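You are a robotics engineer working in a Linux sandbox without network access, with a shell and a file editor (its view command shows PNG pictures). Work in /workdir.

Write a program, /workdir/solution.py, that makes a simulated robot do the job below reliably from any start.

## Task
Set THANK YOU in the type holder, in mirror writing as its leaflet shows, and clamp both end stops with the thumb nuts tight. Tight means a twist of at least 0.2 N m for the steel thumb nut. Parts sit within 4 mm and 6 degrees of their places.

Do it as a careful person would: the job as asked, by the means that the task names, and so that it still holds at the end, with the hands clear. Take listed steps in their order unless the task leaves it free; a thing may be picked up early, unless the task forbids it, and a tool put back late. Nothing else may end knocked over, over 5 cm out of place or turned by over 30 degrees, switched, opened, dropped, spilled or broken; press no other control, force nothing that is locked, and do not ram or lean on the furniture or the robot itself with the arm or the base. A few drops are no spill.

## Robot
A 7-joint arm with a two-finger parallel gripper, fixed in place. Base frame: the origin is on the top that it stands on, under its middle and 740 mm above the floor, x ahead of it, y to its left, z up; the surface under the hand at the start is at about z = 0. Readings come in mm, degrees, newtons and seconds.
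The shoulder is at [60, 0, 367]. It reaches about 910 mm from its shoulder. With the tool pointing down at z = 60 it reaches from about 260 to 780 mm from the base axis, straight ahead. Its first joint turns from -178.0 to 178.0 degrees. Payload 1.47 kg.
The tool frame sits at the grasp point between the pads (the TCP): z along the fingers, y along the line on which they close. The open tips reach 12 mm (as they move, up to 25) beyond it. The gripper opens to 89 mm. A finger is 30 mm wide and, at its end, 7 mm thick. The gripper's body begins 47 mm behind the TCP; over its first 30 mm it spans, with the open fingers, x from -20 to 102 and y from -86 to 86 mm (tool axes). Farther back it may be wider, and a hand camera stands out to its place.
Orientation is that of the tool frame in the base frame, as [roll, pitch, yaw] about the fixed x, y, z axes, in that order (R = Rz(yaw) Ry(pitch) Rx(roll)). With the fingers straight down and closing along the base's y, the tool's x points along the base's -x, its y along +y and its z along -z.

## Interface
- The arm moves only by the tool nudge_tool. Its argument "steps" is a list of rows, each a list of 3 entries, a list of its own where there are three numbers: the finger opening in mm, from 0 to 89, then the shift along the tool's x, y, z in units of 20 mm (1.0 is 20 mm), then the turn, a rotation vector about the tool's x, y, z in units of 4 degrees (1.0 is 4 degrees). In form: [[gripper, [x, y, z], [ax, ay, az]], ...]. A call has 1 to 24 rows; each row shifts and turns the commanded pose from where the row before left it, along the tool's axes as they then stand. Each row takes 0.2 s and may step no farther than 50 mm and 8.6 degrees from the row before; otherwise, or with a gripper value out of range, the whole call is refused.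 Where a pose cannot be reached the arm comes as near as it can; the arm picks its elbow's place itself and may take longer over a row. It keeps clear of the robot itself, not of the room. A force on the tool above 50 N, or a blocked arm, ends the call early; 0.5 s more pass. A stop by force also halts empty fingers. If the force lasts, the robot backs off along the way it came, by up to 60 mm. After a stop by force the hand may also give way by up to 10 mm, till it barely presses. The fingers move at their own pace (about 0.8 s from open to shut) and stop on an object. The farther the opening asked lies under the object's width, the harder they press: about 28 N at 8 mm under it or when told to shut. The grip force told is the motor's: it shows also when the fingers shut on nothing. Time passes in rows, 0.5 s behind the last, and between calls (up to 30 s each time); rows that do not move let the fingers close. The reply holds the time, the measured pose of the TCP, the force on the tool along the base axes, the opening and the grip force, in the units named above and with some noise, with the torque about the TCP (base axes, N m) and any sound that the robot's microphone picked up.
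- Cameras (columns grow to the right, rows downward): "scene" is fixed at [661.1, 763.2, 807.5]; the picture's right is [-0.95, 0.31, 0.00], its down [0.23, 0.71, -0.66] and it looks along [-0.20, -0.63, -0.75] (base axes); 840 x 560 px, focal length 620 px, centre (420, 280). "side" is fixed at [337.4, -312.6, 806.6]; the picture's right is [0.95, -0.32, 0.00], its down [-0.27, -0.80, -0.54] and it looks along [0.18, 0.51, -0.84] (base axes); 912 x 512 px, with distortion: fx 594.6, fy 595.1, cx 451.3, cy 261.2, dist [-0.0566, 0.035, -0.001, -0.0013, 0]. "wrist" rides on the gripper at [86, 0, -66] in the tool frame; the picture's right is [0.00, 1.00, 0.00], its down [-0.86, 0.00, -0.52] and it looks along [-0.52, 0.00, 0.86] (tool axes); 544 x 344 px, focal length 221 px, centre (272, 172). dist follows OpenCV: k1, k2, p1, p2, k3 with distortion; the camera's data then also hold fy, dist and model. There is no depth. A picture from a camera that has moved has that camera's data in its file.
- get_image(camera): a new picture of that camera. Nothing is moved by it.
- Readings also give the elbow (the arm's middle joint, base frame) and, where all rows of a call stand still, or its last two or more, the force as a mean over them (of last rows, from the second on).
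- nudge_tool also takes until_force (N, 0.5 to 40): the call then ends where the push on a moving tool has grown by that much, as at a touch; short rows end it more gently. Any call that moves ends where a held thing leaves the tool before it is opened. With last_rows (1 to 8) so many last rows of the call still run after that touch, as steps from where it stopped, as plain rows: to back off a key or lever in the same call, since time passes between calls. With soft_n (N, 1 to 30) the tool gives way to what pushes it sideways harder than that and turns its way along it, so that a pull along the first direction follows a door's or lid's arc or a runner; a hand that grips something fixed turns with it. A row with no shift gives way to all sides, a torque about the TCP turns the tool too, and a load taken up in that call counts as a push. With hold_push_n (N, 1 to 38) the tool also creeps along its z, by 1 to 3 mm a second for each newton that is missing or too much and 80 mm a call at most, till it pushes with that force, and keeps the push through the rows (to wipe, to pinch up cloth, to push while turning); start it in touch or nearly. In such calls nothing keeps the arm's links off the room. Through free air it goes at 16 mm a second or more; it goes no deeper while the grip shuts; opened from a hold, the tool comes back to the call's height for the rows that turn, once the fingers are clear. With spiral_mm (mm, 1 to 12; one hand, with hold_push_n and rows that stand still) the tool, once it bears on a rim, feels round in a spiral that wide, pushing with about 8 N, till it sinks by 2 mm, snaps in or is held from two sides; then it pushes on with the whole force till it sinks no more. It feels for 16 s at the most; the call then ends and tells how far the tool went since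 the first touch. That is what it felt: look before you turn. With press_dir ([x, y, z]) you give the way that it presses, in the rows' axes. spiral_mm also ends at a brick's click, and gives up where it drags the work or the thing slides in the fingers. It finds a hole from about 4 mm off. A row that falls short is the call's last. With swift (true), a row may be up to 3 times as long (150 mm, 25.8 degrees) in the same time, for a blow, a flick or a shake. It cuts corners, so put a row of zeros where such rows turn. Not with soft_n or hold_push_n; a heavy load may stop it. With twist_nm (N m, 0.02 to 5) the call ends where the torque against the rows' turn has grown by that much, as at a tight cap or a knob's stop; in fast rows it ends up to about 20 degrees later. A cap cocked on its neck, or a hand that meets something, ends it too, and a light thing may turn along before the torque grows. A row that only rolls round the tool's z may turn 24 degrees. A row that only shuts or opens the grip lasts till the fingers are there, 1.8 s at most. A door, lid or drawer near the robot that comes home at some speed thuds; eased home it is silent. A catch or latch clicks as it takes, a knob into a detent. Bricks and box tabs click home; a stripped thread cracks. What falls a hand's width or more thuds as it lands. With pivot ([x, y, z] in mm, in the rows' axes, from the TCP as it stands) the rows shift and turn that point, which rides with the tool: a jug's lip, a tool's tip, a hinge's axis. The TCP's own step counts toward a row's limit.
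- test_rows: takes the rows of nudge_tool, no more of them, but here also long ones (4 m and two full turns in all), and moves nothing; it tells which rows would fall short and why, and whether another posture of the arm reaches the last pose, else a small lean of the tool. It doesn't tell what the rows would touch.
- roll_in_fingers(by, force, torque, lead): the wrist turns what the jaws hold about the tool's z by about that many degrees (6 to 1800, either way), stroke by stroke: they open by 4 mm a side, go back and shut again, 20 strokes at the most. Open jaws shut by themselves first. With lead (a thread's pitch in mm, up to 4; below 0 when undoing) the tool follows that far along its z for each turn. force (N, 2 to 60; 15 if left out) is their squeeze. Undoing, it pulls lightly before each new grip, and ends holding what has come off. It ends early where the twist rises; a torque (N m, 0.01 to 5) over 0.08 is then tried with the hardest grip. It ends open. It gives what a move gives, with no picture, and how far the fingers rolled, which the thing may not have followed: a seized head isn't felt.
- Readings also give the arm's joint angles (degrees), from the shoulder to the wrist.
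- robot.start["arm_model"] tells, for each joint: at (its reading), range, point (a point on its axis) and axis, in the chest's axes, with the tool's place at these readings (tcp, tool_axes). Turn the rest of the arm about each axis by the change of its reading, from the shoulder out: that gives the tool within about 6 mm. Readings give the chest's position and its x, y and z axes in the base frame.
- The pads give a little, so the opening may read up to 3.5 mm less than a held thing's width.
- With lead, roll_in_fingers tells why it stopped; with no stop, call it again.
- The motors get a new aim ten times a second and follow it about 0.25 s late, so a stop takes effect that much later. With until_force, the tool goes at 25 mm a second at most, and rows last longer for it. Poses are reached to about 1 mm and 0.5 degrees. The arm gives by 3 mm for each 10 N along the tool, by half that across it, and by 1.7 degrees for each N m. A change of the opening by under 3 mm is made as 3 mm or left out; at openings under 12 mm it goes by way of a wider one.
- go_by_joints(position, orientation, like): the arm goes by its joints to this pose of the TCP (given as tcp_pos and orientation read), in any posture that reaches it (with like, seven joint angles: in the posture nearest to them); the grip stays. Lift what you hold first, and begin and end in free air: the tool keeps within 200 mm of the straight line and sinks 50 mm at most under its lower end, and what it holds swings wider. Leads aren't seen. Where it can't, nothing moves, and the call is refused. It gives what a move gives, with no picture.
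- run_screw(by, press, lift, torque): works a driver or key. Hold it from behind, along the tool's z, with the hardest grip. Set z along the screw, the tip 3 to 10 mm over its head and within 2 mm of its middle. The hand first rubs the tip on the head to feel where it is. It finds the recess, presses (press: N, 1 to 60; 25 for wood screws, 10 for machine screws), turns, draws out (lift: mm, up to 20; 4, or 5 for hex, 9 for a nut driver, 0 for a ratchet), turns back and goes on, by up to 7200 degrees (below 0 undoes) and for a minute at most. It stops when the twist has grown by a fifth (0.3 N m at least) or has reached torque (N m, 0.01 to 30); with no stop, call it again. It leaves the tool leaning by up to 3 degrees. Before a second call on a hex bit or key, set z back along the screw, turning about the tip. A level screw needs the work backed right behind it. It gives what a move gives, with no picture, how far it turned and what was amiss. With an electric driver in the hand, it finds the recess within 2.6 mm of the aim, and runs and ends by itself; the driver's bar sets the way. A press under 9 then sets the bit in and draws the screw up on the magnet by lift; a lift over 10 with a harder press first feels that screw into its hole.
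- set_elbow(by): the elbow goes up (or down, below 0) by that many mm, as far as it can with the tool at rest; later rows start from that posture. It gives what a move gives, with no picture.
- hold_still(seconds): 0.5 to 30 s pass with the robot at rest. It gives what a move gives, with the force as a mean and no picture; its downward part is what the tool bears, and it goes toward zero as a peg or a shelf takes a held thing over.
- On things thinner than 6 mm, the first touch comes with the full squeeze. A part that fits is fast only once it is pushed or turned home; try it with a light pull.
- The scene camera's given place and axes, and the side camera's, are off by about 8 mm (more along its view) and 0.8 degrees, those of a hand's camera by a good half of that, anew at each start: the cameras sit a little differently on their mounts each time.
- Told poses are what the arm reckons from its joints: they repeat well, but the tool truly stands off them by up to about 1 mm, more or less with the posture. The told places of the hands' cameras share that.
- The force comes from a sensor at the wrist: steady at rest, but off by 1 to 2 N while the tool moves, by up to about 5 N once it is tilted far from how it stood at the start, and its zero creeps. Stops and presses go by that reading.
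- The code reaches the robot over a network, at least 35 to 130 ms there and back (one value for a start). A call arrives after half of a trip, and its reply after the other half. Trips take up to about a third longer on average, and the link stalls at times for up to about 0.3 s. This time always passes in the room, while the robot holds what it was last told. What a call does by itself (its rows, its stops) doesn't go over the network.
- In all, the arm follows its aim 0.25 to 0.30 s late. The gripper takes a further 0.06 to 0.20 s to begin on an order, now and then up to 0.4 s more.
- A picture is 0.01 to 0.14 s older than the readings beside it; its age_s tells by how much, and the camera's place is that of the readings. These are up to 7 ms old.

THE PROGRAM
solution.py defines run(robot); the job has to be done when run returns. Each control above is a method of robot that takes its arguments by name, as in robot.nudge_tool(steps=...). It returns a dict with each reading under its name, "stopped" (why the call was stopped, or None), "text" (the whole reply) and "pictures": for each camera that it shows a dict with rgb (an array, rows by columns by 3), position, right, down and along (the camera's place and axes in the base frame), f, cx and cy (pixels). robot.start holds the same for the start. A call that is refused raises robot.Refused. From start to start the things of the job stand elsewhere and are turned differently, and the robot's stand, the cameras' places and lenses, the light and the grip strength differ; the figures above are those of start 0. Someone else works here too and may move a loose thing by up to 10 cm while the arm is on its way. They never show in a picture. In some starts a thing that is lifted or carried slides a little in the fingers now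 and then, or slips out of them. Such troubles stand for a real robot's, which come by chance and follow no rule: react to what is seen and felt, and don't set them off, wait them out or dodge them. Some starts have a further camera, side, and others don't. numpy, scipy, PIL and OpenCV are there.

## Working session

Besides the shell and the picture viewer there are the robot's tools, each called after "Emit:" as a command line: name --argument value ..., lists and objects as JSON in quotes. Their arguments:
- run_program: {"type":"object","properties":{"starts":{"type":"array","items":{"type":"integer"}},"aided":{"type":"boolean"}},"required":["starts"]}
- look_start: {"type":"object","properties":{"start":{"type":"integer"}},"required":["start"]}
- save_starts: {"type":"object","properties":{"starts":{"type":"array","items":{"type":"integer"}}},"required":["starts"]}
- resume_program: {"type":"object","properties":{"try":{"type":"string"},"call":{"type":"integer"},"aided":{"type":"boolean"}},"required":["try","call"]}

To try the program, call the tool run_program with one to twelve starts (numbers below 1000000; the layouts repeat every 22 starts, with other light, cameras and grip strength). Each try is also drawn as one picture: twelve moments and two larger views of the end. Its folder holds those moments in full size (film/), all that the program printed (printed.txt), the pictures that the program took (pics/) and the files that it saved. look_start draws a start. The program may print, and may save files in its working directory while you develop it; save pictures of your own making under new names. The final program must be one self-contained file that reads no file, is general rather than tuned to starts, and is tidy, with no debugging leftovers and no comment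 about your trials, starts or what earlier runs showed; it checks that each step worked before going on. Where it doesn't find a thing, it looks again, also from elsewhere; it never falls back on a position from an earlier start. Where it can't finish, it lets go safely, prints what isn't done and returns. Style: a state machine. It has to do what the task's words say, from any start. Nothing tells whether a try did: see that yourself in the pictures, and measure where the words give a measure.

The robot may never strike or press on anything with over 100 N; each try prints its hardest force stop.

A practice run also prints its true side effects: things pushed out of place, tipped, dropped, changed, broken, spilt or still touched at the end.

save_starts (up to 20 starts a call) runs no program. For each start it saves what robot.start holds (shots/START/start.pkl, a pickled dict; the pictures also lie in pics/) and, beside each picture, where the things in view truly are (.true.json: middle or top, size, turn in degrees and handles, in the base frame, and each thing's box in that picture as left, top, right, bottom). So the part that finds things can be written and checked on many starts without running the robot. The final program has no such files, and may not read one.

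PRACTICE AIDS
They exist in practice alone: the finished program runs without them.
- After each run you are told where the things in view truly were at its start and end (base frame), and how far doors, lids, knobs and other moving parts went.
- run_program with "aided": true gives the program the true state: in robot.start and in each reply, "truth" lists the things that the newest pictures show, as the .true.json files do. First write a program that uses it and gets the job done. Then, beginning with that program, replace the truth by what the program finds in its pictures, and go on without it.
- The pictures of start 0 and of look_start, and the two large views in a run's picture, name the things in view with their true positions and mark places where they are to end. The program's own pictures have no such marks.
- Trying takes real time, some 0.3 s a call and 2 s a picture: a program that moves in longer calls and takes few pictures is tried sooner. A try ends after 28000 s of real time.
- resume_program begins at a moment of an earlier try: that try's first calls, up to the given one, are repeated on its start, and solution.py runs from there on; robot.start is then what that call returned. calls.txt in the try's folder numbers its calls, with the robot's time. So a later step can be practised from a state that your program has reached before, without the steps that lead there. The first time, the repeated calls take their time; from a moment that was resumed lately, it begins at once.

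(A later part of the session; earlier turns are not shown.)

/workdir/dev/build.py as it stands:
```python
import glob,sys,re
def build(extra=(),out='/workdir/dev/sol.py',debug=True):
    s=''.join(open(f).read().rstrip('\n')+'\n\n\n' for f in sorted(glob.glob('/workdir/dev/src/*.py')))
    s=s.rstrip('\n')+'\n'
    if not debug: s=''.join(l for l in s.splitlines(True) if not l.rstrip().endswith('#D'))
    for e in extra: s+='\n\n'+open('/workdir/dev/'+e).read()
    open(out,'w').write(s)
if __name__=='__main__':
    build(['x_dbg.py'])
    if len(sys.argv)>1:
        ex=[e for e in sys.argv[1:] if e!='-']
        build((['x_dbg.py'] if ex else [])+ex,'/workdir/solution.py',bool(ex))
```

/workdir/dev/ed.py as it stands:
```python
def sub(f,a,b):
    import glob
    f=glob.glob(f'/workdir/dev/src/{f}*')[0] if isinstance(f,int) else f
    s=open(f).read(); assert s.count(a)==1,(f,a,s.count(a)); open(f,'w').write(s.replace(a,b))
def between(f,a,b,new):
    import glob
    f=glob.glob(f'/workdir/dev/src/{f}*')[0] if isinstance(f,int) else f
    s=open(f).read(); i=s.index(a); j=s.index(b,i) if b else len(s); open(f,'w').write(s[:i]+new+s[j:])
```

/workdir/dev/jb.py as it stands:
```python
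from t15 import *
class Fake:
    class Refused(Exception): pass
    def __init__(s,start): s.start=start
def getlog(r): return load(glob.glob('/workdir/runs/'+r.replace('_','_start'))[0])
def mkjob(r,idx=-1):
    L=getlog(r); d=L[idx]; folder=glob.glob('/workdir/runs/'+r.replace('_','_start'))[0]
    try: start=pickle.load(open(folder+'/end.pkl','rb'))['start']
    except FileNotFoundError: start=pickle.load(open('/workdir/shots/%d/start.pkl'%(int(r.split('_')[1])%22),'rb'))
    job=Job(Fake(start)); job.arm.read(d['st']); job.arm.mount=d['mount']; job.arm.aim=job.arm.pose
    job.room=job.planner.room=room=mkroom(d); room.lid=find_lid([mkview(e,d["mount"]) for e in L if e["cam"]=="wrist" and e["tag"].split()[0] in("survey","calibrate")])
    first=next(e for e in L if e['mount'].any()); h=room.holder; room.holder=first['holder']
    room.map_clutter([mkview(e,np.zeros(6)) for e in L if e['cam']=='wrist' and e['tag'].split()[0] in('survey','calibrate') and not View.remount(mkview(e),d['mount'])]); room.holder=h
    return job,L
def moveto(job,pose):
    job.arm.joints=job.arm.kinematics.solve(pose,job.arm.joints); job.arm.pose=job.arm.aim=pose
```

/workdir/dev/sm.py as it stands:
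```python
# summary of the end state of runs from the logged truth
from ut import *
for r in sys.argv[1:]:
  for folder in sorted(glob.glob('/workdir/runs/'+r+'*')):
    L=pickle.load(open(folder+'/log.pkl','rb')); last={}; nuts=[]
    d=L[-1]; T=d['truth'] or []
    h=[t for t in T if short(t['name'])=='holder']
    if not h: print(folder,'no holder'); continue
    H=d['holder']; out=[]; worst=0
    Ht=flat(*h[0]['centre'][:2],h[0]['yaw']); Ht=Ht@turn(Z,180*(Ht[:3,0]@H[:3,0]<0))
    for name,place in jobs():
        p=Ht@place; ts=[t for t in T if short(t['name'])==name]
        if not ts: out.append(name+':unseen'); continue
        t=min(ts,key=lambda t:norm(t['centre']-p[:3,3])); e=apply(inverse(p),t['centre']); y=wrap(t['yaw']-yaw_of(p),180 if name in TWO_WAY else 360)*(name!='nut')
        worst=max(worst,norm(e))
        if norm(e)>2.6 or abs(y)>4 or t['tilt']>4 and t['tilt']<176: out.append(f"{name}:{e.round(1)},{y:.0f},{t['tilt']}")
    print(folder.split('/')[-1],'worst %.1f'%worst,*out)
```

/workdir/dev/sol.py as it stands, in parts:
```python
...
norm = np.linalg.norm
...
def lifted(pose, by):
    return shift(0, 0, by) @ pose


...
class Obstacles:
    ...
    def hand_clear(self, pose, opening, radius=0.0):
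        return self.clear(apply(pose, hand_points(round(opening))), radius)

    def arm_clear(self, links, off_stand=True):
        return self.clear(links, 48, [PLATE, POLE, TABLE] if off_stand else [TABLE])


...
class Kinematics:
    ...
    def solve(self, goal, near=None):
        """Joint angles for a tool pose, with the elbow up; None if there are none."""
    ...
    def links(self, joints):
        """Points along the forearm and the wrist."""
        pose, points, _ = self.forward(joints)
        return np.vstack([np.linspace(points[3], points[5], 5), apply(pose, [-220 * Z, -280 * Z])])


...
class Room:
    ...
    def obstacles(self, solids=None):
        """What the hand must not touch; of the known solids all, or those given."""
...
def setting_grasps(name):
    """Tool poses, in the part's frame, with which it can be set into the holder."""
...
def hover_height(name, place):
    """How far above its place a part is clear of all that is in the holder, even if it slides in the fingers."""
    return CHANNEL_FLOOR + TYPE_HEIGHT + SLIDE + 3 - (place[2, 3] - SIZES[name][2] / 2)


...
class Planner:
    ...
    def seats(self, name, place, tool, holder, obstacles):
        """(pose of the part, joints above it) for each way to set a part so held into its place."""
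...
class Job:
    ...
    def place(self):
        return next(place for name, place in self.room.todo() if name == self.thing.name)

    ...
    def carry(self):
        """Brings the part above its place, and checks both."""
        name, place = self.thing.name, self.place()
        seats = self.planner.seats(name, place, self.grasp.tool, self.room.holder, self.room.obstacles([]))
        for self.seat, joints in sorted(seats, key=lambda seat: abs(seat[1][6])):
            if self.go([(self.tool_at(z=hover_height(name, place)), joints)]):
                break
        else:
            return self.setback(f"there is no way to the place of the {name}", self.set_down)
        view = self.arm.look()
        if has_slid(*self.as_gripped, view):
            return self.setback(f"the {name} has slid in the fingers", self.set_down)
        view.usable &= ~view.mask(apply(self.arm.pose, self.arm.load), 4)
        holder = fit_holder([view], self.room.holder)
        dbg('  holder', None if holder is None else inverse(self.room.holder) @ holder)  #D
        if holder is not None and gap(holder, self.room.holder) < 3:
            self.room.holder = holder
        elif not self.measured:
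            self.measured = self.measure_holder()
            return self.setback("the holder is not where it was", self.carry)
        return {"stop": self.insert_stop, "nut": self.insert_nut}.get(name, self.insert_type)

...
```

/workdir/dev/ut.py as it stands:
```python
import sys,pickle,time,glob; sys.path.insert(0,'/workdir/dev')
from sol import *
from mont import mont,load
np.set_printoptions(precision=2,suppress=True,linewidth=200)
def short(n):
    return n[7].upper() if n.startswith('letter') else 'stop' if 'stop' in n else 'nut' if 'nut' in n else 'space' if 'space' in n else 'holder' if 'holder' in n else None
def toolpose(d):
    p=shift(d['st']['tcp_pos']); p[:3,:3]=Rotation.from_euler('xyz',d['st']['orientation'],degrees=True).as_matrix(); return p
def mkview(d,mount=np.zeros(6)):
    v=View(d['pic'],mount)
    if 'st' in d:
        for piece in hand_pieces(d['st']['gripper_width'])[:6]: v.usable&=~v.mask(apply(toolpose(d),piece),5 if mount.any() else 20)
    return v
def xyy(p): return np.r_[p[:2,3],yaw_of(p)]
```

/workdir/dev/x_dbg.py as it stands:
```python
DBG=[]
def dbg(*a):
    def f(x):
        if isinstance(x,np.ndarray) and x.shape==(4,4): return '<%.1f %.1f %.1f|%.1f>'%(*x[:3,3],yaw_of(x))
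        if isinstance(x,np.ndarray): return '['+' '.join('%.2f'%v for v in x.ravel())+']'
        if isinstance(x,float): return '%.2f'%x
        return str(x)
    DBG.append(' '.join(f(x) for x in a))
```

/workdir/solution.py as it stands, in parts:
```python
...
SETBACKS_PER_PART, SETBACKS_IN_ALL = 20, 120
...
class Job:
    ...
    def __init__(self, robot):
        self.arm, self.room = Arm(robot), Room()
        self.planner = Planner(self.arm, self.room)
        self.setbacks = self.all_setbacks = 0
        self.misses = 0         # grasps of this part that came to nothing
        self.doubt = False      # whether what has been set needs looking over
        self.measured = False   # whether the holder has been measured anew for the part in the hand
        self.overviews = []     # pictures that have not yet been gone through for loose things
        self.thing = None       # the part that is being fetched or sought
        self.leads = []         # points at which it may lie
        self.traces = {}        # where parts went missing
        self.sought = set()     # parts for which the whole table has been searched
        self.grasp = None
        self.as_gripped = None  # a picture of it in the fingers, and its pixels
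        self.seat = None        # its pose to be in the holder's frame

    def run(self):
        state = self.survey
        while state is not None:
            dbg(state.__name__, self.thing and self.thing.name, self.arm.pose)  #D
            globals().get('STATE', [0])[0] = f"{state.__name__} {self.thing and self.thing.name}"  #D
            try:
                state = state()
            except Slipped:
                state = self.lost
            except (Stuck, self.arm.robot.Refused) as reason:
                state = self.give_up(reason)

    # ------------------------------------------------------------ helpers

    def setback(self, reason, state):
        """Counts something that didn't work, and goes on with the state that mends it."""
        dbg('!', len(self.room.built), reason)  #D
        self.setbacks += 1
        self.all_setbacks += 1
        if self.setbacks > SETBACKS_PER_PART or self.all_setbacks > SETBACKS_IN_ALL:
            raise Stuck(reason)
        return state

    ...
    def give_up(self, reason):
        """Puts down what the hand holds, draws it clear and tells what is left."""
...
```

View /workdir/runs/059_start144/film.png

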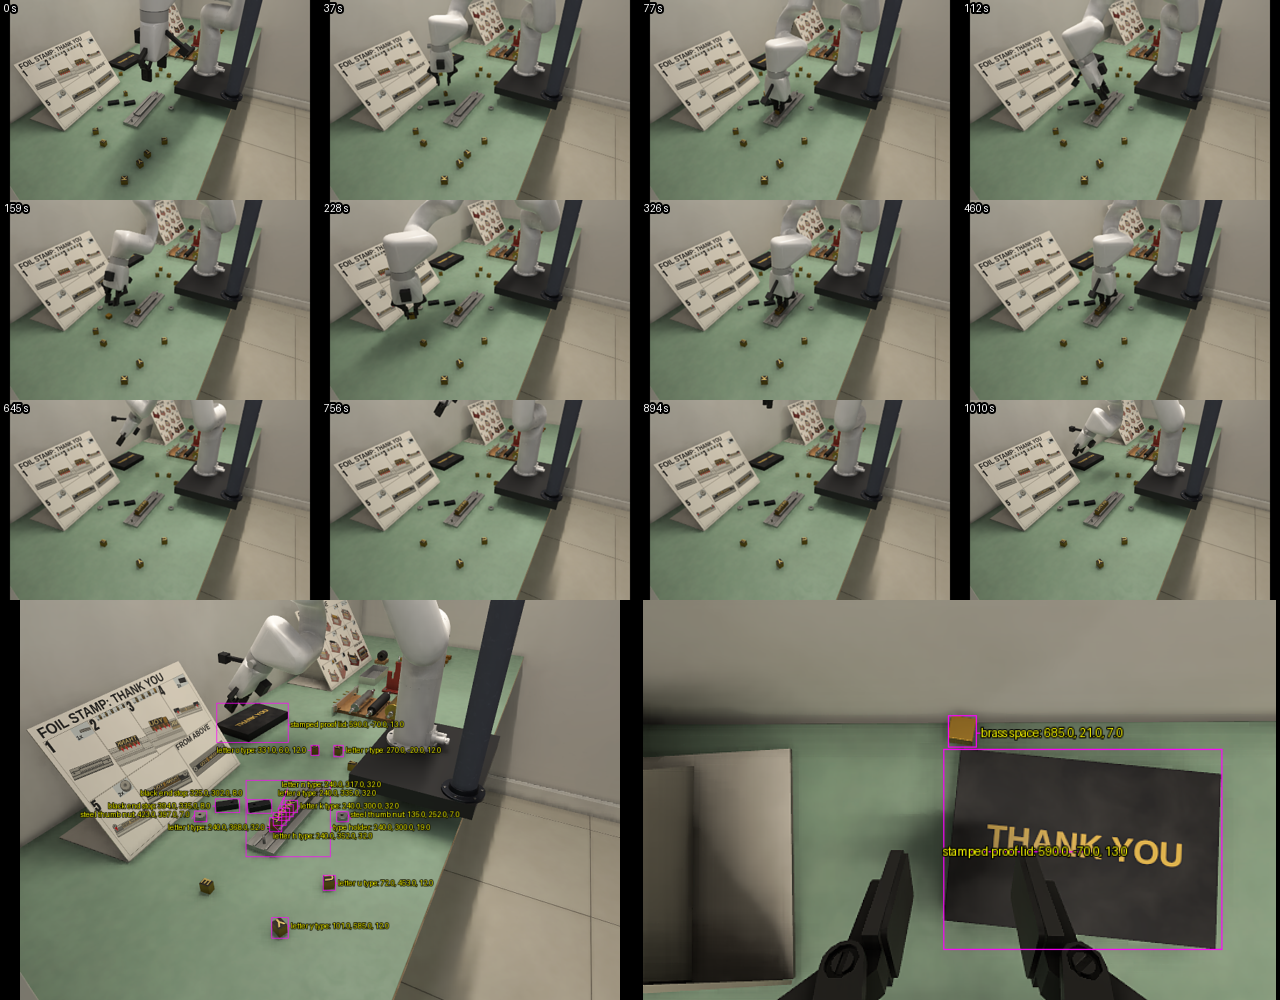

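```bash
cd /workdir/dev; sed -n 440,496p ../runs/059_start139/dbg.txt | cut -c1-250 | grep -v "pic \|stray"; cat > t70.py <<'EOF'
from jb import *
job,L=mkjob('059_139',126)
R=job.room; P=job.planner
print([(t.name,t.pose[:3,3].round().tolist()) for t in R.things]); print(R.holder.round(2))
th=[t for t in R.things if t.name=='stop'][0]; job.thing=th; place=job.place()
for i in (125,126,127,130,132):
    tool=L[i]['grasp']
    print(i,tool[:3,3].round(2),[j.round() for s,j in P.seats('stop',place,tool,R.holder,R.obstacles([]))])
    hand=R.holder@place@tool
    for p in (lifted(hand,hover_height('stop',place)),hand):
        j=job.arm.kinematics.solve(p); print('   ',R.obstacles([]).hand_clear(p,32),None if j is None else j.round(),j is not None and R.obstacles([]).arm_clear(job.arm.kinematics.links(j)))
EOF
python3 t70.py
```

```text
  gripped -0.30 0.35 [-0.23 0.42 0.00]
carry stop <360.9 310.0 76.2|169.5>
! DROP stop 0.18 [332.30 363.70 78.40]
lost stop <325.9 363.6 86.6|157.0>
! 9 the stop slipped out of the fingers
search stop <325.8 363.5 116.7|157.0>
examine stop <335.2 360.8 200.2|52.1>
! examined stop <330.4 349.2 7.5|-176.5> [0.00 0.00 1.00] 0.35 3
inspect stop <314.9 347.2 85.5|7.2>
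  things E[270, 515] nut[309, 389] stop[299, 69] R[270, -70] V[200, -10] nut[403, -122] stop[330, 349]
choose stop <314.9 347.2 85.5|7.2>
review stop <314.9 347.2 85.5|7.2>
  review 2 [True, True, True, True, True, True, True, True, True]
choose stop <87.6 425.9 153.8|29.7>
approach stop <87.6 425.9 153.8|29.7>
  measured 0.29 <-0.5 0.3 0.0|-0.1> True 31.00 0
take stop <321.7 348.9 81.7|-176.3>
  gripped 0.30 0.32 [0.43 0.20 0.00]
carry stop <321.5 347.9 75.9|-176.4>
  slide 0 0.88
  holder <0.6 0.3 0.0|0.2>
insert_stop stop <88.8 547.8 88.6|99.9>
  stopped nudge_tool stopped in row 16: the force on the tool changed by as much as [88.4, 548.2, 55.3] [0.3, -0.4, 0.1]
  down [-0.21 -0.21 12.01] [0.30 -0.40 0.10]
  stopped nudge_tool stopped in row 6: the force on the tool changed by as much as  [88.2, 548.0, 54.4] [0.3, 0.1, -1.2]
  down [-0.41 0.02 11.13] [0.30 0.10 -1.20]
  stopped nudge_tool stopped in row 4: it sank and bears again, or is held from two [88.2, 547.5, 42.8] [0.5, -0.3, 0.9]
! felt stop [-0.57 0.06 -0.59] stopped in row 4: it sank and bears again, or is held from two sides; the commanded pose is now the measured one
  stopped nudge_tool stopped in row 3: the force on the tool changed by as much as  [88.2, 547.8, 42.7] [0.4, -0.1, 0.6]
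  down [-0.28 0.01 -0.69] [0.40 -0.10 0.60]
check stop <87.9 546.9 92.6|100.5>
choose stop <87.9 546.9 92.6|100.5>
approach stop <87.9 546.9 92.6|100.5>
  measured 0.25 <0.0 -0.5 0.0|-0.1> True 37.00 0
take stop <300.9 76.7 82.2|77.4>
  gripped 0.30 0.31 [-1.00 0.43 -0.00]
carry stop <301.5 76.8 76.6|77.4>
! 10 there is no way to the place of the stop
set_down stop <301.5 76.8 76.6|77.4>
[('E', [270.0, 515.0, 12.0]), ('nut', [309.0, 389.0, 6.0]), ('stop', [300.0, 68.0, 8.0]), ('R', [270.0, -70.0, 12.0]), ('V', [200.0, -10.0, 12.0]), ('nut', [403.0, -122.0, 6.0])]
[[ -0.17  -0.98   0.   107.81]
 [  0.98  -0.17   0.   438.81]
 [  0.     0.     1.     0.  ]
 [  0.     0.     0.     1.  ]]
125 [ 9.    0.   24.28] [array([ 78.,   9.,   0., 156.,   0.,  15., 158.])]
    True [ 78.   9.   0. 156.   0.  15. 158.] True
    True [ 78.  20.   0. 154.   0.   5. 158.] True
126 [ 9.    0.   24.28] [array([ 78.,   9.,   0., 156.,   0.,  15., 158.])]
    True [ 78.   9.   0. 156.   0.  15. 158.] True
    True [ 78.  20.   0. 154.   0.   5. 158.] True
127 [10.    0.43 23.6 ] []
    True [ 78.   9.   0. 156.   0.  14. 158.] True
    False [ 78.  20.   0. 155.   0.   5. 158.] True
130 [ 9.    0.   24.28] [array([ 78.,   9.,   0., 156.,   0.,  15., 158.])]
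    True [ 78.   9.   0. 156.   0.  15. 158.] True
    True [ 78.  20.   0. 154.   0.   5. 158.] True
132 [ 9.42  0.45 23.7 ] []
    True [ 78.   9.   0. 156.   0.  14. 158.] True
    False [ 78.  20.   0. 154.   0.   5. 158.] True
```

View /workdir/runs/059_start145/film.png

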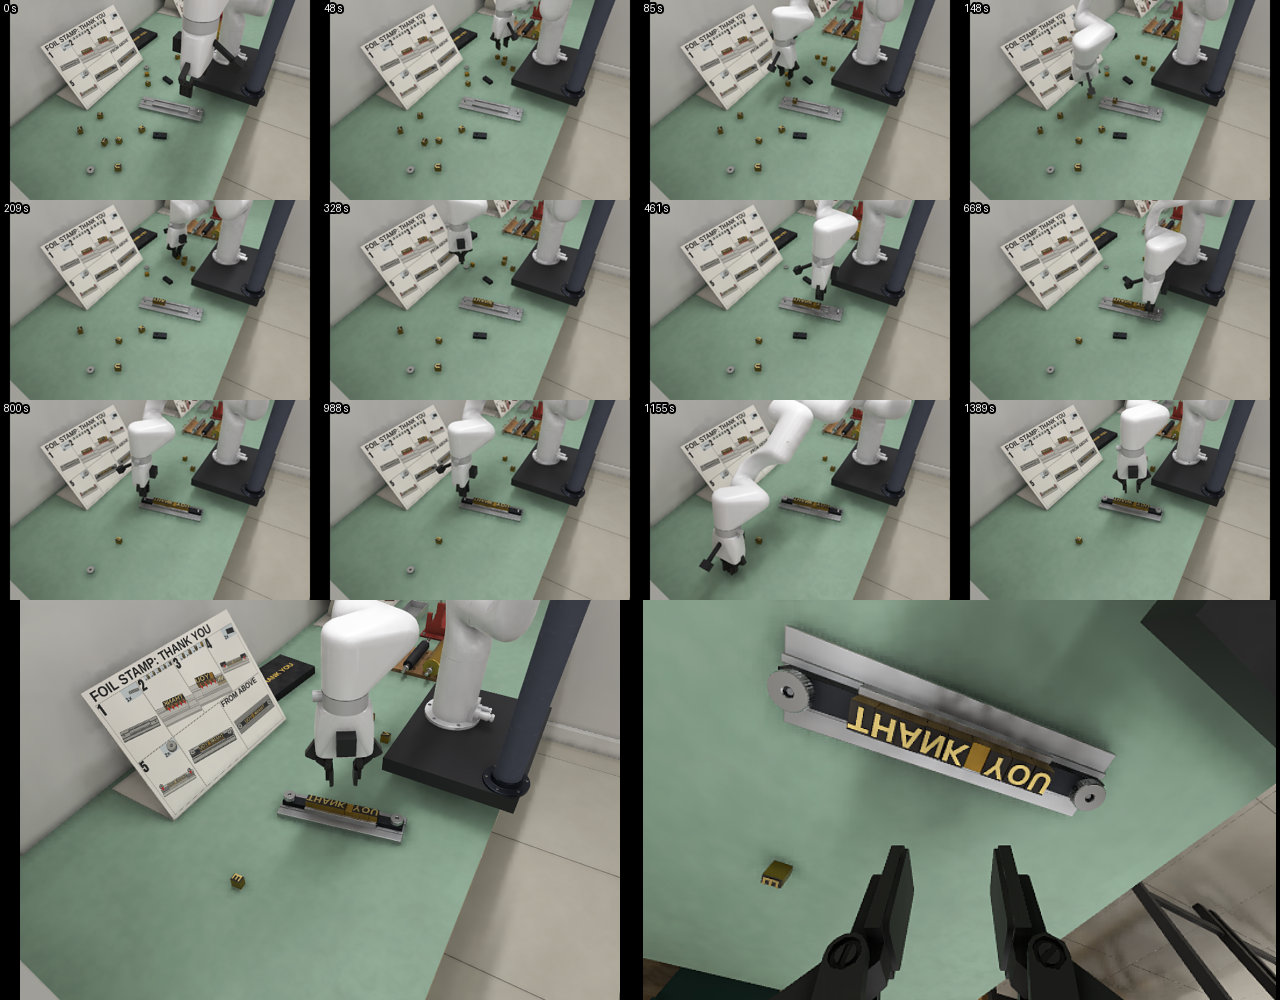

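```bash
cd /workdir/dev; cat > /tmp/e6.py <<'EOF'
import sys; sys.path.insert(0,'/workdir/dev')
from ed import *
sub(80,"""        seats = self.planner.seats(name, place, self.grasp.tool, self.room.holder, self.room.obstacles([]))
""","""        planned = min(setting_grasps(name), key=lambda tool: norm(tool - self.grasp.tool))
        seats = self.planner.seats(name, place, planned, self.room.holder, self.room.obstacles([]))
""")
EOF
python3 /tmp/e6.py; python3 build.py; python3 build.py x_tap.py; grep -l "no way to the place" ../runs/0[45]*/dbg.txt | xargs grep -c "no way to the place"; awk '/DROP nut 0.29/{f=1} f' ../runs/059_start147/dbg.txt | grep -v "things\|pic " | head -50 | cut -c1-200
```

```text
6
! DROP nut 0.29 [476.90 -19.40 79.50]
lost nut <486.8 -20.4 87.1|45.8>
! 12 the nut slipped out of the fingers
search nut <487.1 -20.5 117.4|45.8>
  stray [463.17 -52.65 12.00] 1.78
examine nut <487.6 -21.5 200.6|-59.3>
  stray [459.17 -51.85 7.00] 2.07
  stray [495.17 -32.65 50.00] 0.69
  stray [449.57 -87.85 50.00] 0.69
! examined nut <461.7 -51.1 6.5|0.0> [0.00 0.00 -1.00] 0.44 3
inspect nut <465.7 -41.5 90.4|-104.5>
choose nut <465.7 -41.5 90.4|-104.5>
review nut <465.7 -41.5 90.4|-104.5>
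  review 2 [True, True, True, True, True, True, True, True, True, True, True, True]
choose nut <281.8 84.4 154.4|9.7>
approach nut <281.8 84.4 154.4|9.7>
  REFUSED go_by_joints it found no way there; nothing moved
! rows [-21.00 11.00 18.00 175.00 -6.00 -24.00 -14.00] [-61.00 48.00 37.00 175.00 -10.00 -80.00 -40.00] 65
! WOULD would fall short: row 22 (row 22: the arm would meet the robot's body; short by 8.0 mm and 2.0 degrees; another posture 
  REFUSED go_by_joints it found no way there; nothing moved
! rows [-59.00 11.00 38.00 176.00 -15.00 -57.00 -10.00] [-67.00 78.00 30.00 162.00 -20.00 -84.00 -60.00] 61
! WOULD would fall short: row 18, 19, 20 (row 18: the arm would meet the robot's body; short by 10.0 mm and 0.0 degrees; another
  REFUSED go_by_joints it found no way there; nothing moved
! rows [-0.00 34.00 -4.00 176.00 -5.00 -68.00 22.00] [59.00 55.00 -46.00 176.00 7.00 -78.00 52.00] 71
! WOULD would fall short: row 2, 3, 4, 6, 12, 13 (row 2: the arm would meet the robot's body; short by 4.0 mm and 1.0 degrees; a
  REFUSED go_by_joints it found no way there; nothing moved
! rows [59.00 24.00 -23.00 149.00 4.00 -11.00 52.00] [59.00 55.00 -46.00 176.00 7.00 -78.00 52.00] 50
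! SHORT approach nut ["row 1 (row 1: the arm would meet the robot's body; short by 5.0 mm and 1.0 degrees)"]
  measured 0.24 <0.1 -0.3 0.0|0.0> False 42.00 -35.00
take nut <461.3 5.6 57.9|-90.0>
! 12 the nut lies awkwardly
set_down nut <461.3 -35.4 73.7|-90.2>
  stopped nudge_tool stopped in row 20: the force on the tool changed by as much as [475.7, -48.1, 29.9] [-1.1, 1.1, 0.3]
  put <475.7 -26.1 14.2|-0.1> [-0.00 -1.00 0.00]
examine nut <474.8 -77.5 71.2|-90.2>
  stray [476.53 -25.34 18.00] 1.42
! examined nut <476.8 -26.2 13.0|0.0> [1.00 -0.00 0.00] 0.60 3
inspect nut <480.0 -15.9 93.0|-110.2>
choose nut <480.0 -15.9 93.0|-110.2>
approach nut <480.0 -15.9 93.0|-110.2>
  measured 0.55 <0.0 0.2 1.8|-0.0> False 42.00 55.00
take nut <478.9 17.4 75.3|87.8>
! 12 the nut lies awkwardly
set_down nut <476.9 -10.6 79.4|88.8>
  stopped nudge_tool stopped in row 20: the force on the tool changed by as much as [503.9, 0.3, 26.4] [-0.7, 0.5, 1.2]
  put <524.8 -0.2 11.8|178.9> [-0.00 0.00 1.00]
examine nut <462.6 1.0 55.8|-0.8>
  stray [525.63 0.63 12.00] 2.12
  stray [504.03 34.23 50.00] 0.71
! examined nut <525.3 0.3 6.5|-62.8> [-0.00 -0.00 1.00] 0.39 3
```

View /workdir/runs/059_start147/film.png

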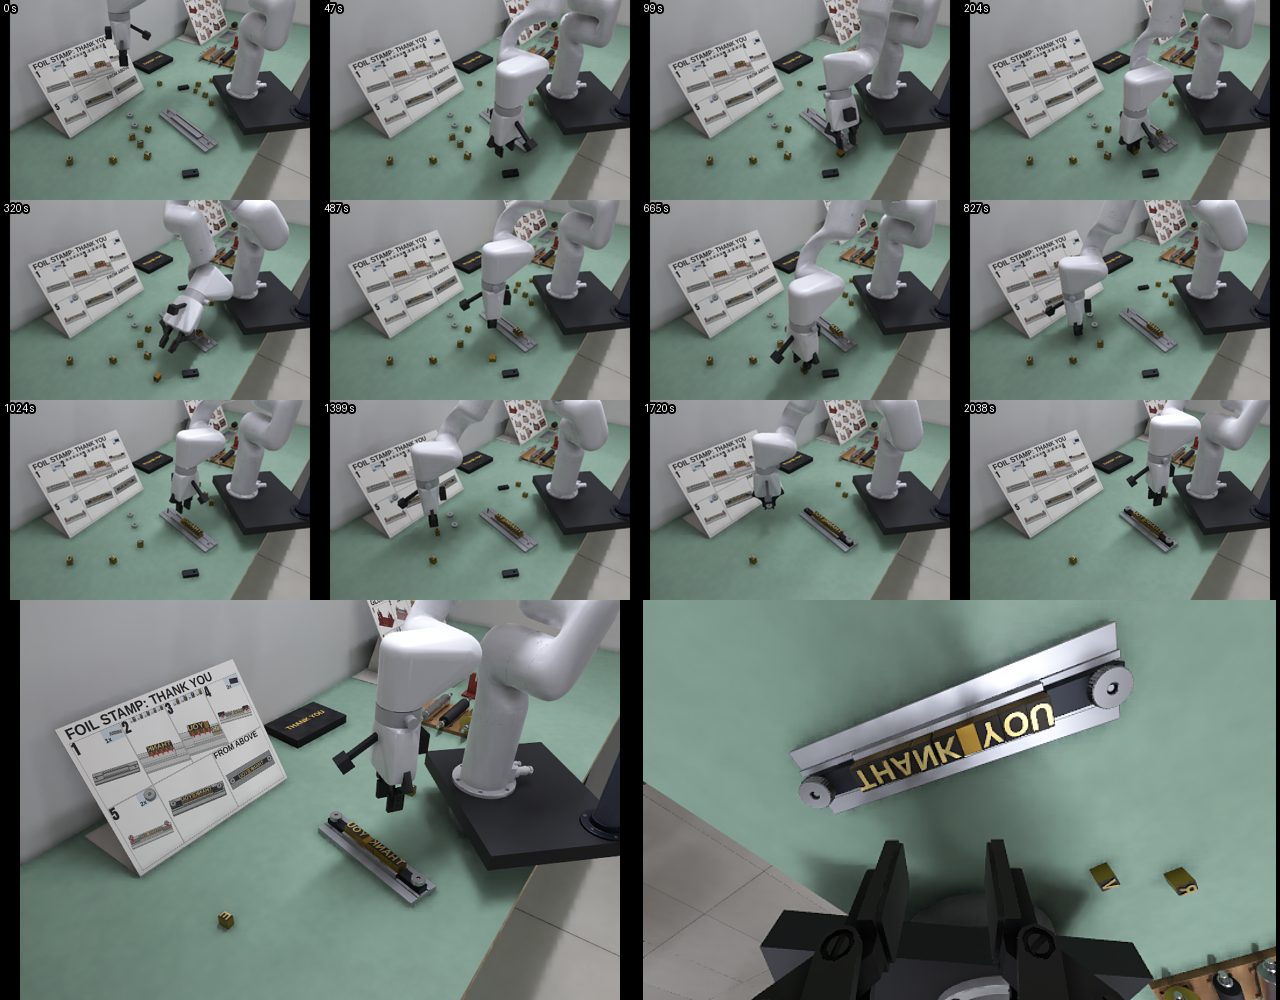

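Emit:
run_program --starts '[139,161,151]' --aided true

```text
start 139: the program ran to its end; ended at 703 s after 465 calls; force stops 0; side effects: none; picture: runs/060_start139/film.png
truly, at the start (base frame, mm): type holder middle [108.0, 438.0, 19.0], turned -80.0 degrees; letter t type middle [354.0, 493.0, 12.0], turned 135.0 degrees; letter h type middle [376.0, 3.0, 12.0], turned -12.0 degrees; letter a type middle [412.0, 149.0, 12.0], turned -45.0 degrees; letter n type middle [286.0, 4.0, 12.0], turned -168.0 degrees; letter k type middle [454.0, 571.0, 12.0], turned 82.0 degrees; brass space middle [253.0, 234.0, 10.0], turned 121.0 degrees; letter y type middle [272.0, 702.0, 12.0], turned 108.0 degrees; letter o type middle [358.0, 73.0, 12.0], turned 167.0 degrees; letter u type middle [258.0, 315.0, 12.0], turned 35.0 degrees; black end stop middle [371.0, 309.0, 8.0], turned 170.0 degrees; black end stop middle [300.0, 68.0, 8.0], turned 78.0 degrees; steel thumb nut middle [309.0, 389.0, 7.0], turned 111.0 degrees; steel thumb nut middle [404.0, -122.0, 7.0], turned 180.0 degrees; letter e type middle [270.0, 515.0, 12.0], turned -87.0 degrees; type leaflet middle [563.0, 221.0, 133.0], turned -94.0 degrees
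truly, at the end (base frame, mm): type holder middle [108.0, 438.0, 19.0], turned -80.0 degrees; letter t type middle [96.0, 506.0, 32.0], turned 100.0 degrees; letter h type middle [99.0, 490.0, 32.0], turned 100.0 degrees; letter a type middle [102.0, 473.0, 32.0], turned 100.0 degrees; letter n type middle [105.0, 456.0, 32.0], turned 100.0 degrees; letter k type middle [108.0, 439.0, 32.0], turned 100.0 degrees; brass space middle [110.0, 423.0, 30.0], turned 100.0 degrees; letter y type middle [113.0, 407.0, 32.0], turned 100.0 degrees; letter o type middle [116.0, 390.0, 32.0], turned -80.0 degrees; letter u type middle [120.0, 372.0, 32.0], turned 100.0 degrees; black end stop middle [90.0, 540.0, 19.0], turned 100.0 degrees; black end stop middle [126.0, 336.0, 19.0], turned -81.0 degrees; steel thumb nut middle [88.0, 551.0, 33.0], turned 112.0 degrees; steel thumb nut middle [128.0, 325.0, 33.0], turned -179.0 degrees; letter e type middle [270.0, 515.0, 12.0], turned -87.0 degrees
THANK YOU is set and both end stops are clamped.

start 161: the program ran to its end; ended at 716 s after 489 calls; force stops 0; side effects: none; picture: runs/060_start161/film.png
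truly, at the start (base frame, mm): type holder middle [108.0, 438.0, 19.0], turned -80.0 degrees; letter t type middle [354.0, 493.0, 12.0], turned 135.0 degrees; letter h type middle [376.0, 3.0, 12.0], turned -12.0 degrees; letter a type middle [412.0, 149.0, 12.0], turned -45.0 degrees; letter n type middle [286.0, 4.0, 12.0], turned -168.0 degrees; letter k type middle [454.0, 571.0, 12.0], turned 82.0 degrees; brass space middle [253.0, 234.0, 10.0], turned 121.0 degrees; letter y type middle [272.0, 702.0, 12.0], turned 108.0 degrees; letter o type middle [358.0, 73.0, 12.0], turned 167.0 degrees; letter u type middle [258.0, 315.0, 12.0], turned 35.0 degrees; black end stop middle [371.0, 309.0, 8.0], turned 170.0 degrees; black end stop middle [300.0, 68.0, 8.0], turned 78.0 degrees; steel thumb nut middle [309.0, 389.0, 7.0], turned 111.0 degrees; steel thumb nut middle [404.0, -122.0, 7.0], turned 180.0 degrees; type leaflet middle [563.0, 221.0, 133.0], turned -94.0 degrees; letter e type middle [270.0, 515.0, 12.0], turned -87.0 degrees
truly, at the end (base frame, mm): type holder middle [108.0, 438.0, 19.0], turned -80.0 degrees; letter t type middle [96.0, 505.0, 32.0], turned 100.0 degrees; letter h type middle [99.0, 489.0, 32.0], turned 100.0 degrees; letter a type middle [102.0, 472.0, 32.0], turned 100.0 degrees; letter n type middle [105.0, 454.0, 32.0], turned 100.0 degrees; letter k type middle [108.0, 438.0, 32.0], turned 100.0 degrees; brass space middle [111.0, 422.0, 30.0], turned 100.0 degrees; letter y type middle [113.0, 407.0, 32.0], turned 100.0 degrees; letter o type middle [117.0, 389.0, 32.0], turned -80.0 degrees; letter u type middle [119.0, 372.0, 32.0], turned 100.0 degrees; black end stop middle [90.0, 540.0, 19.0], turned 99.0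 degrees; black end stop middle [125.0, 337.0, 19.0], turned -80.0 degrees; steel thumb nut middle [88.0, 551.0, 33.0], turned 110.0 degrees; steel thumb nut middle [128.0, 325.0, 33.0], turned -66.0 degrees; letter e type middle [270.0, 515.0, 12.0], turned -87.0 degrees
THANK YOU is set and both end stops are clamped.
12 nut is no longer where it was s

start 151: the program ran to its end; ended at 1310 s after 898 calls; force stops 0; side effects: none; picture: runs/060_start151/film.png
truly, at the start (base frame, mm): type holder middle [417.0, 78.0, 19.0], turned -135.0 degrees; letter t type middle [540.0, 33.0, 12.0], turned -114.0 degrees; letter h type middle [159.0, -47.0, 12.0], turned 36.0 degrees; letter a type middle [767.0, 268.0, 12.0], turned 110.0 degrees; letter n type middle [242.0, -236.0, 12.0], turned 179.0 degrees; letter k type middle [690.0, 175.0, 12.0], turned 73.0 degrees; brass space middle [315.0, -58.0, 10.0], turned 134.0 degrees; letter y type middle [598.0, 219.0, 12.0], turned 38.0 degrees; letter o type middle [262.0, -16.0, 12.0], turned 170.0 degrees; letter u type middle [486.0, 301.0, 12.0], turned 63.0 degrees; black end stop middle [466.0, 2.0, 8.0], turned -175.0 degrees; black end stop middle [349.0, -127.0, 8.0], turned -171.0 degrees; steel thumb nut middle [337.0, 158.0, 7.0], turned 133.0 degrees; steel thumb nut middle [288.0, -173.0, 7.0], turned -133.0 degrees; type leaflet middle [682.0, -85.0, 133.0], turned -139.0 degrees; letter v type middle [205.0, -78.0, 12.0], turned -135.0 degrees
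truly, at the end (base frame, mm): type holder middle [417.0, 78.0, 19.0], turned -135.0 degrees; letter t type middle [466.0, 126.0, 32.0], turned 45.0 degrees; letter h type middle [454.0, 114.0, 32.0], turned 45.0 degrees; letter a type middle [442.0, 102.0, 32.0], turned 45.0 degrees; letter n type middle [430.0, 90.0, 32.0], turned -135.0 degrees; letter k type middle [418.0, 78.0, 32.0], turned 45.0 degrees; brass space middle [406.0, 67.0, 30.0], turned 45.0 degrees; letter y type middle [395.0, 56.0, 32.0], turned 45.0 degrees; letter o type middle [383.0, 43.0, 32.0], turned -135.0 degrees; letter u type middle [370.0, 31.0, 32.0], turned 45.0 degrees; black end stop middle [490.0, 151.0, 19.0], turned 45.0 degrees; black end stop middle [344.0, 5.0, 19.0], turned -135.0 degrees; steel thumb nut middle [498.0, 159.0, 33.0], turned -99.0 degrees; steel thumb nut middle [336.0, -3.0, 33.0], turned -158.0 degrees; letter v type middle [205.0, -78.0, 12.0], turned -135.0 degrees; letter e type middle [626.0, 244.0, 12.0], turned -132.0 degrees
THANK YOU is set and both end stops are clamped.
SHORT lost H ["row 1 (row 1: arm w; 1 H slipped out of fingers; 1 H slipped out of fingers; 2 A slipped out of fingers; 5 space slipped out of fingers; 5 space slipped out of fingers; 6 Y slipped out of fingers; 6 Y slipped out of fingers; 6 fingers met something beside the; 6 Y has moved
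```

```bash
cd /workdir/dev; python3 sm.py 060; grep -B6 "slipped out" ../runs/060_start151/dbg.txt | grep -v "pic " | cut -c1-170
```

```text
060_start139 worst 1.8
060_start151 worst 1.6
060_start161 worst 1.2
  measured 0.31 <-0.5 -0.4 0.0|0.2> False 27.00 -25.00
take H <186.6 -25.9 76.7|35.8>
  stopped nudge_tool stopped in row 4: the held thing left the tool; the commanded  [170.1, -39.0, 76.5] [-0.2, -0.4, -0.5]
lost H <170.1 -39.0 76.5|35.9>
! SHORT lost H ["row 1 (row 1: the arm would meet the robot's body; short by 12.0 mm and 0.0 degrees)"]
! 1 the H slipped out of the fingers
--
approach H <575.2 86.9 88.9|-86.9>
  measured 0.23 <-1.9 0.0 0.0|0.3> False 32.00 -35.00
take H <515.4 64.2 59.1|8.9>
  stopped nudge_tool stopped in row 4: the held thing left the tool; the commanded  [554.7, 72.4, 75.7] [0.3, 0.2, -0.7]
lost H <554.7 72.4 75.7|7.7>
! 1 the H slipped out of the fingers
--
  gripped -0.20 0.29 [-0.46 0.05 0.00]
carry A <578.3 317.9 80.7|110.9>
  stopped go_by_joints the held thing left the tool; the commanded pose is now the me [547.1, 232.4, 121.3] [0.5, -2.3, -0.3]
  SOUND ['heard: thud']
lost A <547.1 232.4 121.3|87.1>
! 2 the A slipped out of the fingers
--
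take space <307.6 -50.4 85.7|-46.4>
  gripped -0.20 0.26 [-0.39 0.16 0.00]
carry space <308.2 -51.5 79.7|-45.8>
  stopped go_by_joints the held thing left the tool; the commanded pose is now the me [330.0, -35.5, 82.0] [0.7, 0.8, 0.4]
lost space <330.0 -35.5 82.0|-28.1>
! 5 the space slipped out of the fingers
--
take space <299.1 -77.3 72.0|-138.9>
! 5 the space lies awkwardly
set_down space <321.4 -58.2 76.0|-138.4>
  stopped go_by_joints the held thing left the tool; the commanded pose is now the me [397.1, 30.5, 156.4] [-0.5, -0.2, -0.2]
  SOUND ['heard: thud']
lost space <397.1 30.5 156.4|-108.1>
! 5 the space slipped out of the fingers
--
take Y <592.6 214.4 85.6|38.6>
  gripped -0.20 0.31 [-0.37 -0.08 -0.00]
carry Y <591.5 213.9 80.2|38.3>
  stopped go_by_joints the held thing left the tool; the commanded pose is now the me [458.4, 85.4, 120.6] [-1.6, -1.4, -2.3]
lost Y <458.4 85.4 120.6|42.9>
! 6 the Y slipped out of the fingers
--
  gripped -0.20 0.27 [0.21 0.31 0.00]
carry Y <553.1 58.8 80.2|-110.3>
  stopped go_by_joints the held thing left the tool; the commanded pose is now the me [500.7, 57.0, 118.8] [-0.4, 0.4, -0.6]
  SOUND ['heard: thud']
lost Y <500.7 57.0 118.8|-58.1>
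! 6 the Y slipped out of the fingers
```

```bash
cd /workdir/dev; sed -n 1,5p ../runs/060_start151/calls.txt; grep -c . ../runs/060_start151/calls.txt; grep -v "nudge_tool\|go_by\|get_image\|test_rows" ../runs/060_start151/calls.txt | head; awk '{print length}' ../runs/060_start151/calls.txt | sort -n | tail -1; cat build.py; sed -n 1,40p src/10_geometry.py
```

```text
1 0.8 s nudge_tool
2 2.2 s nudge_tool
3 2.3 s get_image
4 8.2 s go_by_joints
5 8.3 s get_image
898
25
import glob,sys,re
def build(extra=(),out='/workdir/dev/sol.py',debug=True):
    s=''.join(open(f).read().rstrip('\n')+'\n\n\n' for f in sorted(glob.glob('/workdir/dev/src/*.py')))
    s=s.rstrip('\n')+'\n'
    if not debug: s=''.join(l for l in s.splitlines(True) if not l.rstrip().endswith('#D'))
    for e in extra: s+='\n\n'+open('/workdir/dev/'+e).read()
    open(out,'w').write(s)
if __name__=='__main__':
    build(['x_dbg.py'])
    if len(sys.argv)>1:
        ex=[e for e in sys.argv[1:] if e!='-']
        build((['x_dbg.py'] if ex else [])+ex,'/workdir/solution.py',bool(ex))
"""Sets THANK YOU in the type holder and clamps the end stops. Units: mm, degrees, N."""
import collections
import contextlib
import functools
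import itertools

import cv2
import numpy as np
from scipy.ndimage import gaussian_filter1d
from scipy.optimize import least_squares
from scipy.spatial.transform import Rotation

# ---------------------------------------------------------------- poses

X, Y, Z = np.eye(3)
norm = np.linalg.norm


def shift(*xyz):
    pose = np.eye(4)
    pose[:3, 3] = np.hstack(xyz)
    return pose


def turn(axis, degrees):
    x, y, z = axis
    cross = np.array([[0, -z, y], [z, 0, -x], [-y, x, 0]])
    angle = np.radians(degrees)
    pose = np.eye(4)
    pose[:3, :3] += np.sin(angle) * cross + (1 - np.cos(angle)) * cross @ cross
    return pose


def flat(x, y, yaw=0.0, z=0.0):
    return shift(x, y, z) @ turn(Z, yaw)


def backed_off(pose, by):
    return pose @ shift(0, 0, -by)
```

```bash
cd /workdir/dev; cat > /tmp/e7.py <<'EOF'
import sys; sys.path.insert(0,'/workdir/dev')
from ed import *
sub(80,"""        self.setbacks = self.all_setbacks = 0
""","""        self.troubles = []      # all that has not worked at once
        self.setbacks = 0       # how often that was since the last part was set
""")
sub(80,"""        self.all_setbacks += 1
        if self.setbacks > SETBACKS_PER_PART or self.all_setbacks > SETBACKS_IN_ALL:
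""","""        self.troubles.append(reason)
        if self.setbacks > SETBACKS_PER_PART or len(self.troubles) > SETBACKS_IN_ALL:
""")
sub(80,"""                state = self.give_up(reason)
""","""                state = self.give_up(reason)
        for trouble, count in collections.Counter(self.troubles).items():
            print(f"On the way: {trouble} ({count}x).")
""")
EOF
python3 /tmp/e7.py; python3 build.py -; cd ..; awk 'length>120' solution.py; grep -n "dbg\|#D\|truth\|open(\|pickle" solution.py; python3 -m pyflakes solution.py 2>&1 | head; python3 -c "import solution"; wc -l solution.py; grep -n "def tighten" -A 22 solution.py; cp -r dev/src dev/src_bak_061; md5sum solution.py
```

```text
python3.13: No module named pyflakes
2007 solution.py
1936:    def tighten(self):
1937-        """Twists the nut slowly until the wrist has twice felt well over 0.2 N m, then feels how high it stands."""
1938-        felt = 0
1939-        for twist in (0.4, 0.4, 0.33, 0.33, 0.29, 0.29, 0.26, 0.26, 0.23, 0.23, 0.23):
1940-            if felt < 2:
1941-                more = max(twist - self.regrip_nut(), 0.1)
1942-                felt += not self.arm.roll(48, 4, twist_nm=more) and "torque" in self.arm.stopped
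1943-        self.arm.grip(36)
1944-        self.arm.slide(lifted(self.arm.aim, 16))
1945-        self.arm.grip(13)
1946-        self.arm.slide(lifted(self.arm.aim, -10), 1.2, until_force=3)
1947-        height = self.arm.pose[2, 3] - finger_reach(13) - self.place()[2, 3] - SIZES["nut"][2] / 2
1948-        self.arm.slide(lifted(self.arm.aim, 8))
1949-        if not felt or height > 3:
1950-            return self.setback("a nut does not come tight", self.run_down)
1951-        self.arm.grip(37)
1952-        self.arm.slide(lifted(self.arm.aim, 35))
1953-        return self.check
1954-
1955-    # ------------------------------------------------------------ checking
1956-
1957-    def check(self):
1958-        """Makes sure from a picture that the part sits in its place."""
be728509089fe10af2fbed54967ce9a5  solution.py
```

Emit:
run_program --starts '[22000]'

```text
start 22000: the program ran to its end; ended at 712 s after 495 calls; force stops 0; side effects: none; picture: runs/061_start22000/film.png
truly, at the start (base frame, mm): type holder middle [488.0, 149.0, 19.0], turned -135.0 degrees; letter t type middle [531.0, 395.0, 12.0], turned -9.0 degrees; letter h type middle [483.0, 33.0, 12.0], turned -2.0 degrees; letter a type middle [734.0, 136.0, 12.0], turned -179.0 degrees; letter n type middle [380.0, -83.0, 12.0], turned -70.0 degrees; letter k type middle [759.0, 396.0, 12.0], turned 148.0 degrees; brass space middle [468.0, -121.0, 10.0], turned -105.0 degrees; letter y type middle [394.0, 149.0, 12.0], turned -142.0 degrees; letter o type middle [246.0, 58.0, 12.0], turned 156.0 degrees; letter u type middle [473.0, 246.0, 12.0], turned 45.0 degrees; black end stop middle [560.0, 92.0, 8.0], turned -41.0 degrees; black end stop middle [539.0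, 12.0, 8.0], turned 38.0 degrees; steel thumb nut middle [635.0, 235.0, 7.0], turned 177.0 degrees; steel thumb nut middle [441.0, -9.0, 7.0], turned 17.0 degrees; letter r type middle [283.0, -99.0, 12.0], turned -135.0 degrees; stamped proof lid middle [474.0, -361.0, 13.0], turned -141.0 degrees
truly, at the end (base frame, mm): type holder middle [488.0, 149.0, 19.0], turned -135.0 degrees; letter t type middle [536.0, 197.0, 32.0], turned 45.0 degrees; letter h type middle [525.0, 185.0, 32.0], turned 45.0 degrees; letter a type middle [512.0, 173.0, 32.0], turned 45.0 degrees; letter n type middle [501.0, 161.0, 32.0], turned 45.0 degrees; letter k type middle [488.0, 148.0, 32.0], turned 45.0 degrees; brass space middle [476.0, 137.0, 30.0], turned -135.0 degrees; letter y type middle [465.0, 126.0, 32.0], turned 45.0 degrees; letter o type middle [453.0, 113.0, 32.0], turned -135.0 degrees; letter u type middle [440.0, 101.0, 32.0], turned 45.0 degrees; black end stop middle [561.0, 221.0, 19.0], turned 45.0 degrees; black end stop middle [415.0, 76.0, 19.0], turned -135.0 degrees; steel thumb nut middle [407.0, 68.0, 33.0], turned 91.0 degrees; steel thumb nut middle [569.0, 230.0, 33.0], turned 172.0 degrees; letter v type middle [276.0, -7.0, 12.0], turned -135.0 degrees; letter e type middle [696.0, 315.0, 12.0], turned -132.0 degrees
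THANK YOU is set and both end stops are clamped.
On the way: the K lies awkwardly (1x).
On the way: the O lies awkwardly (1x).
```

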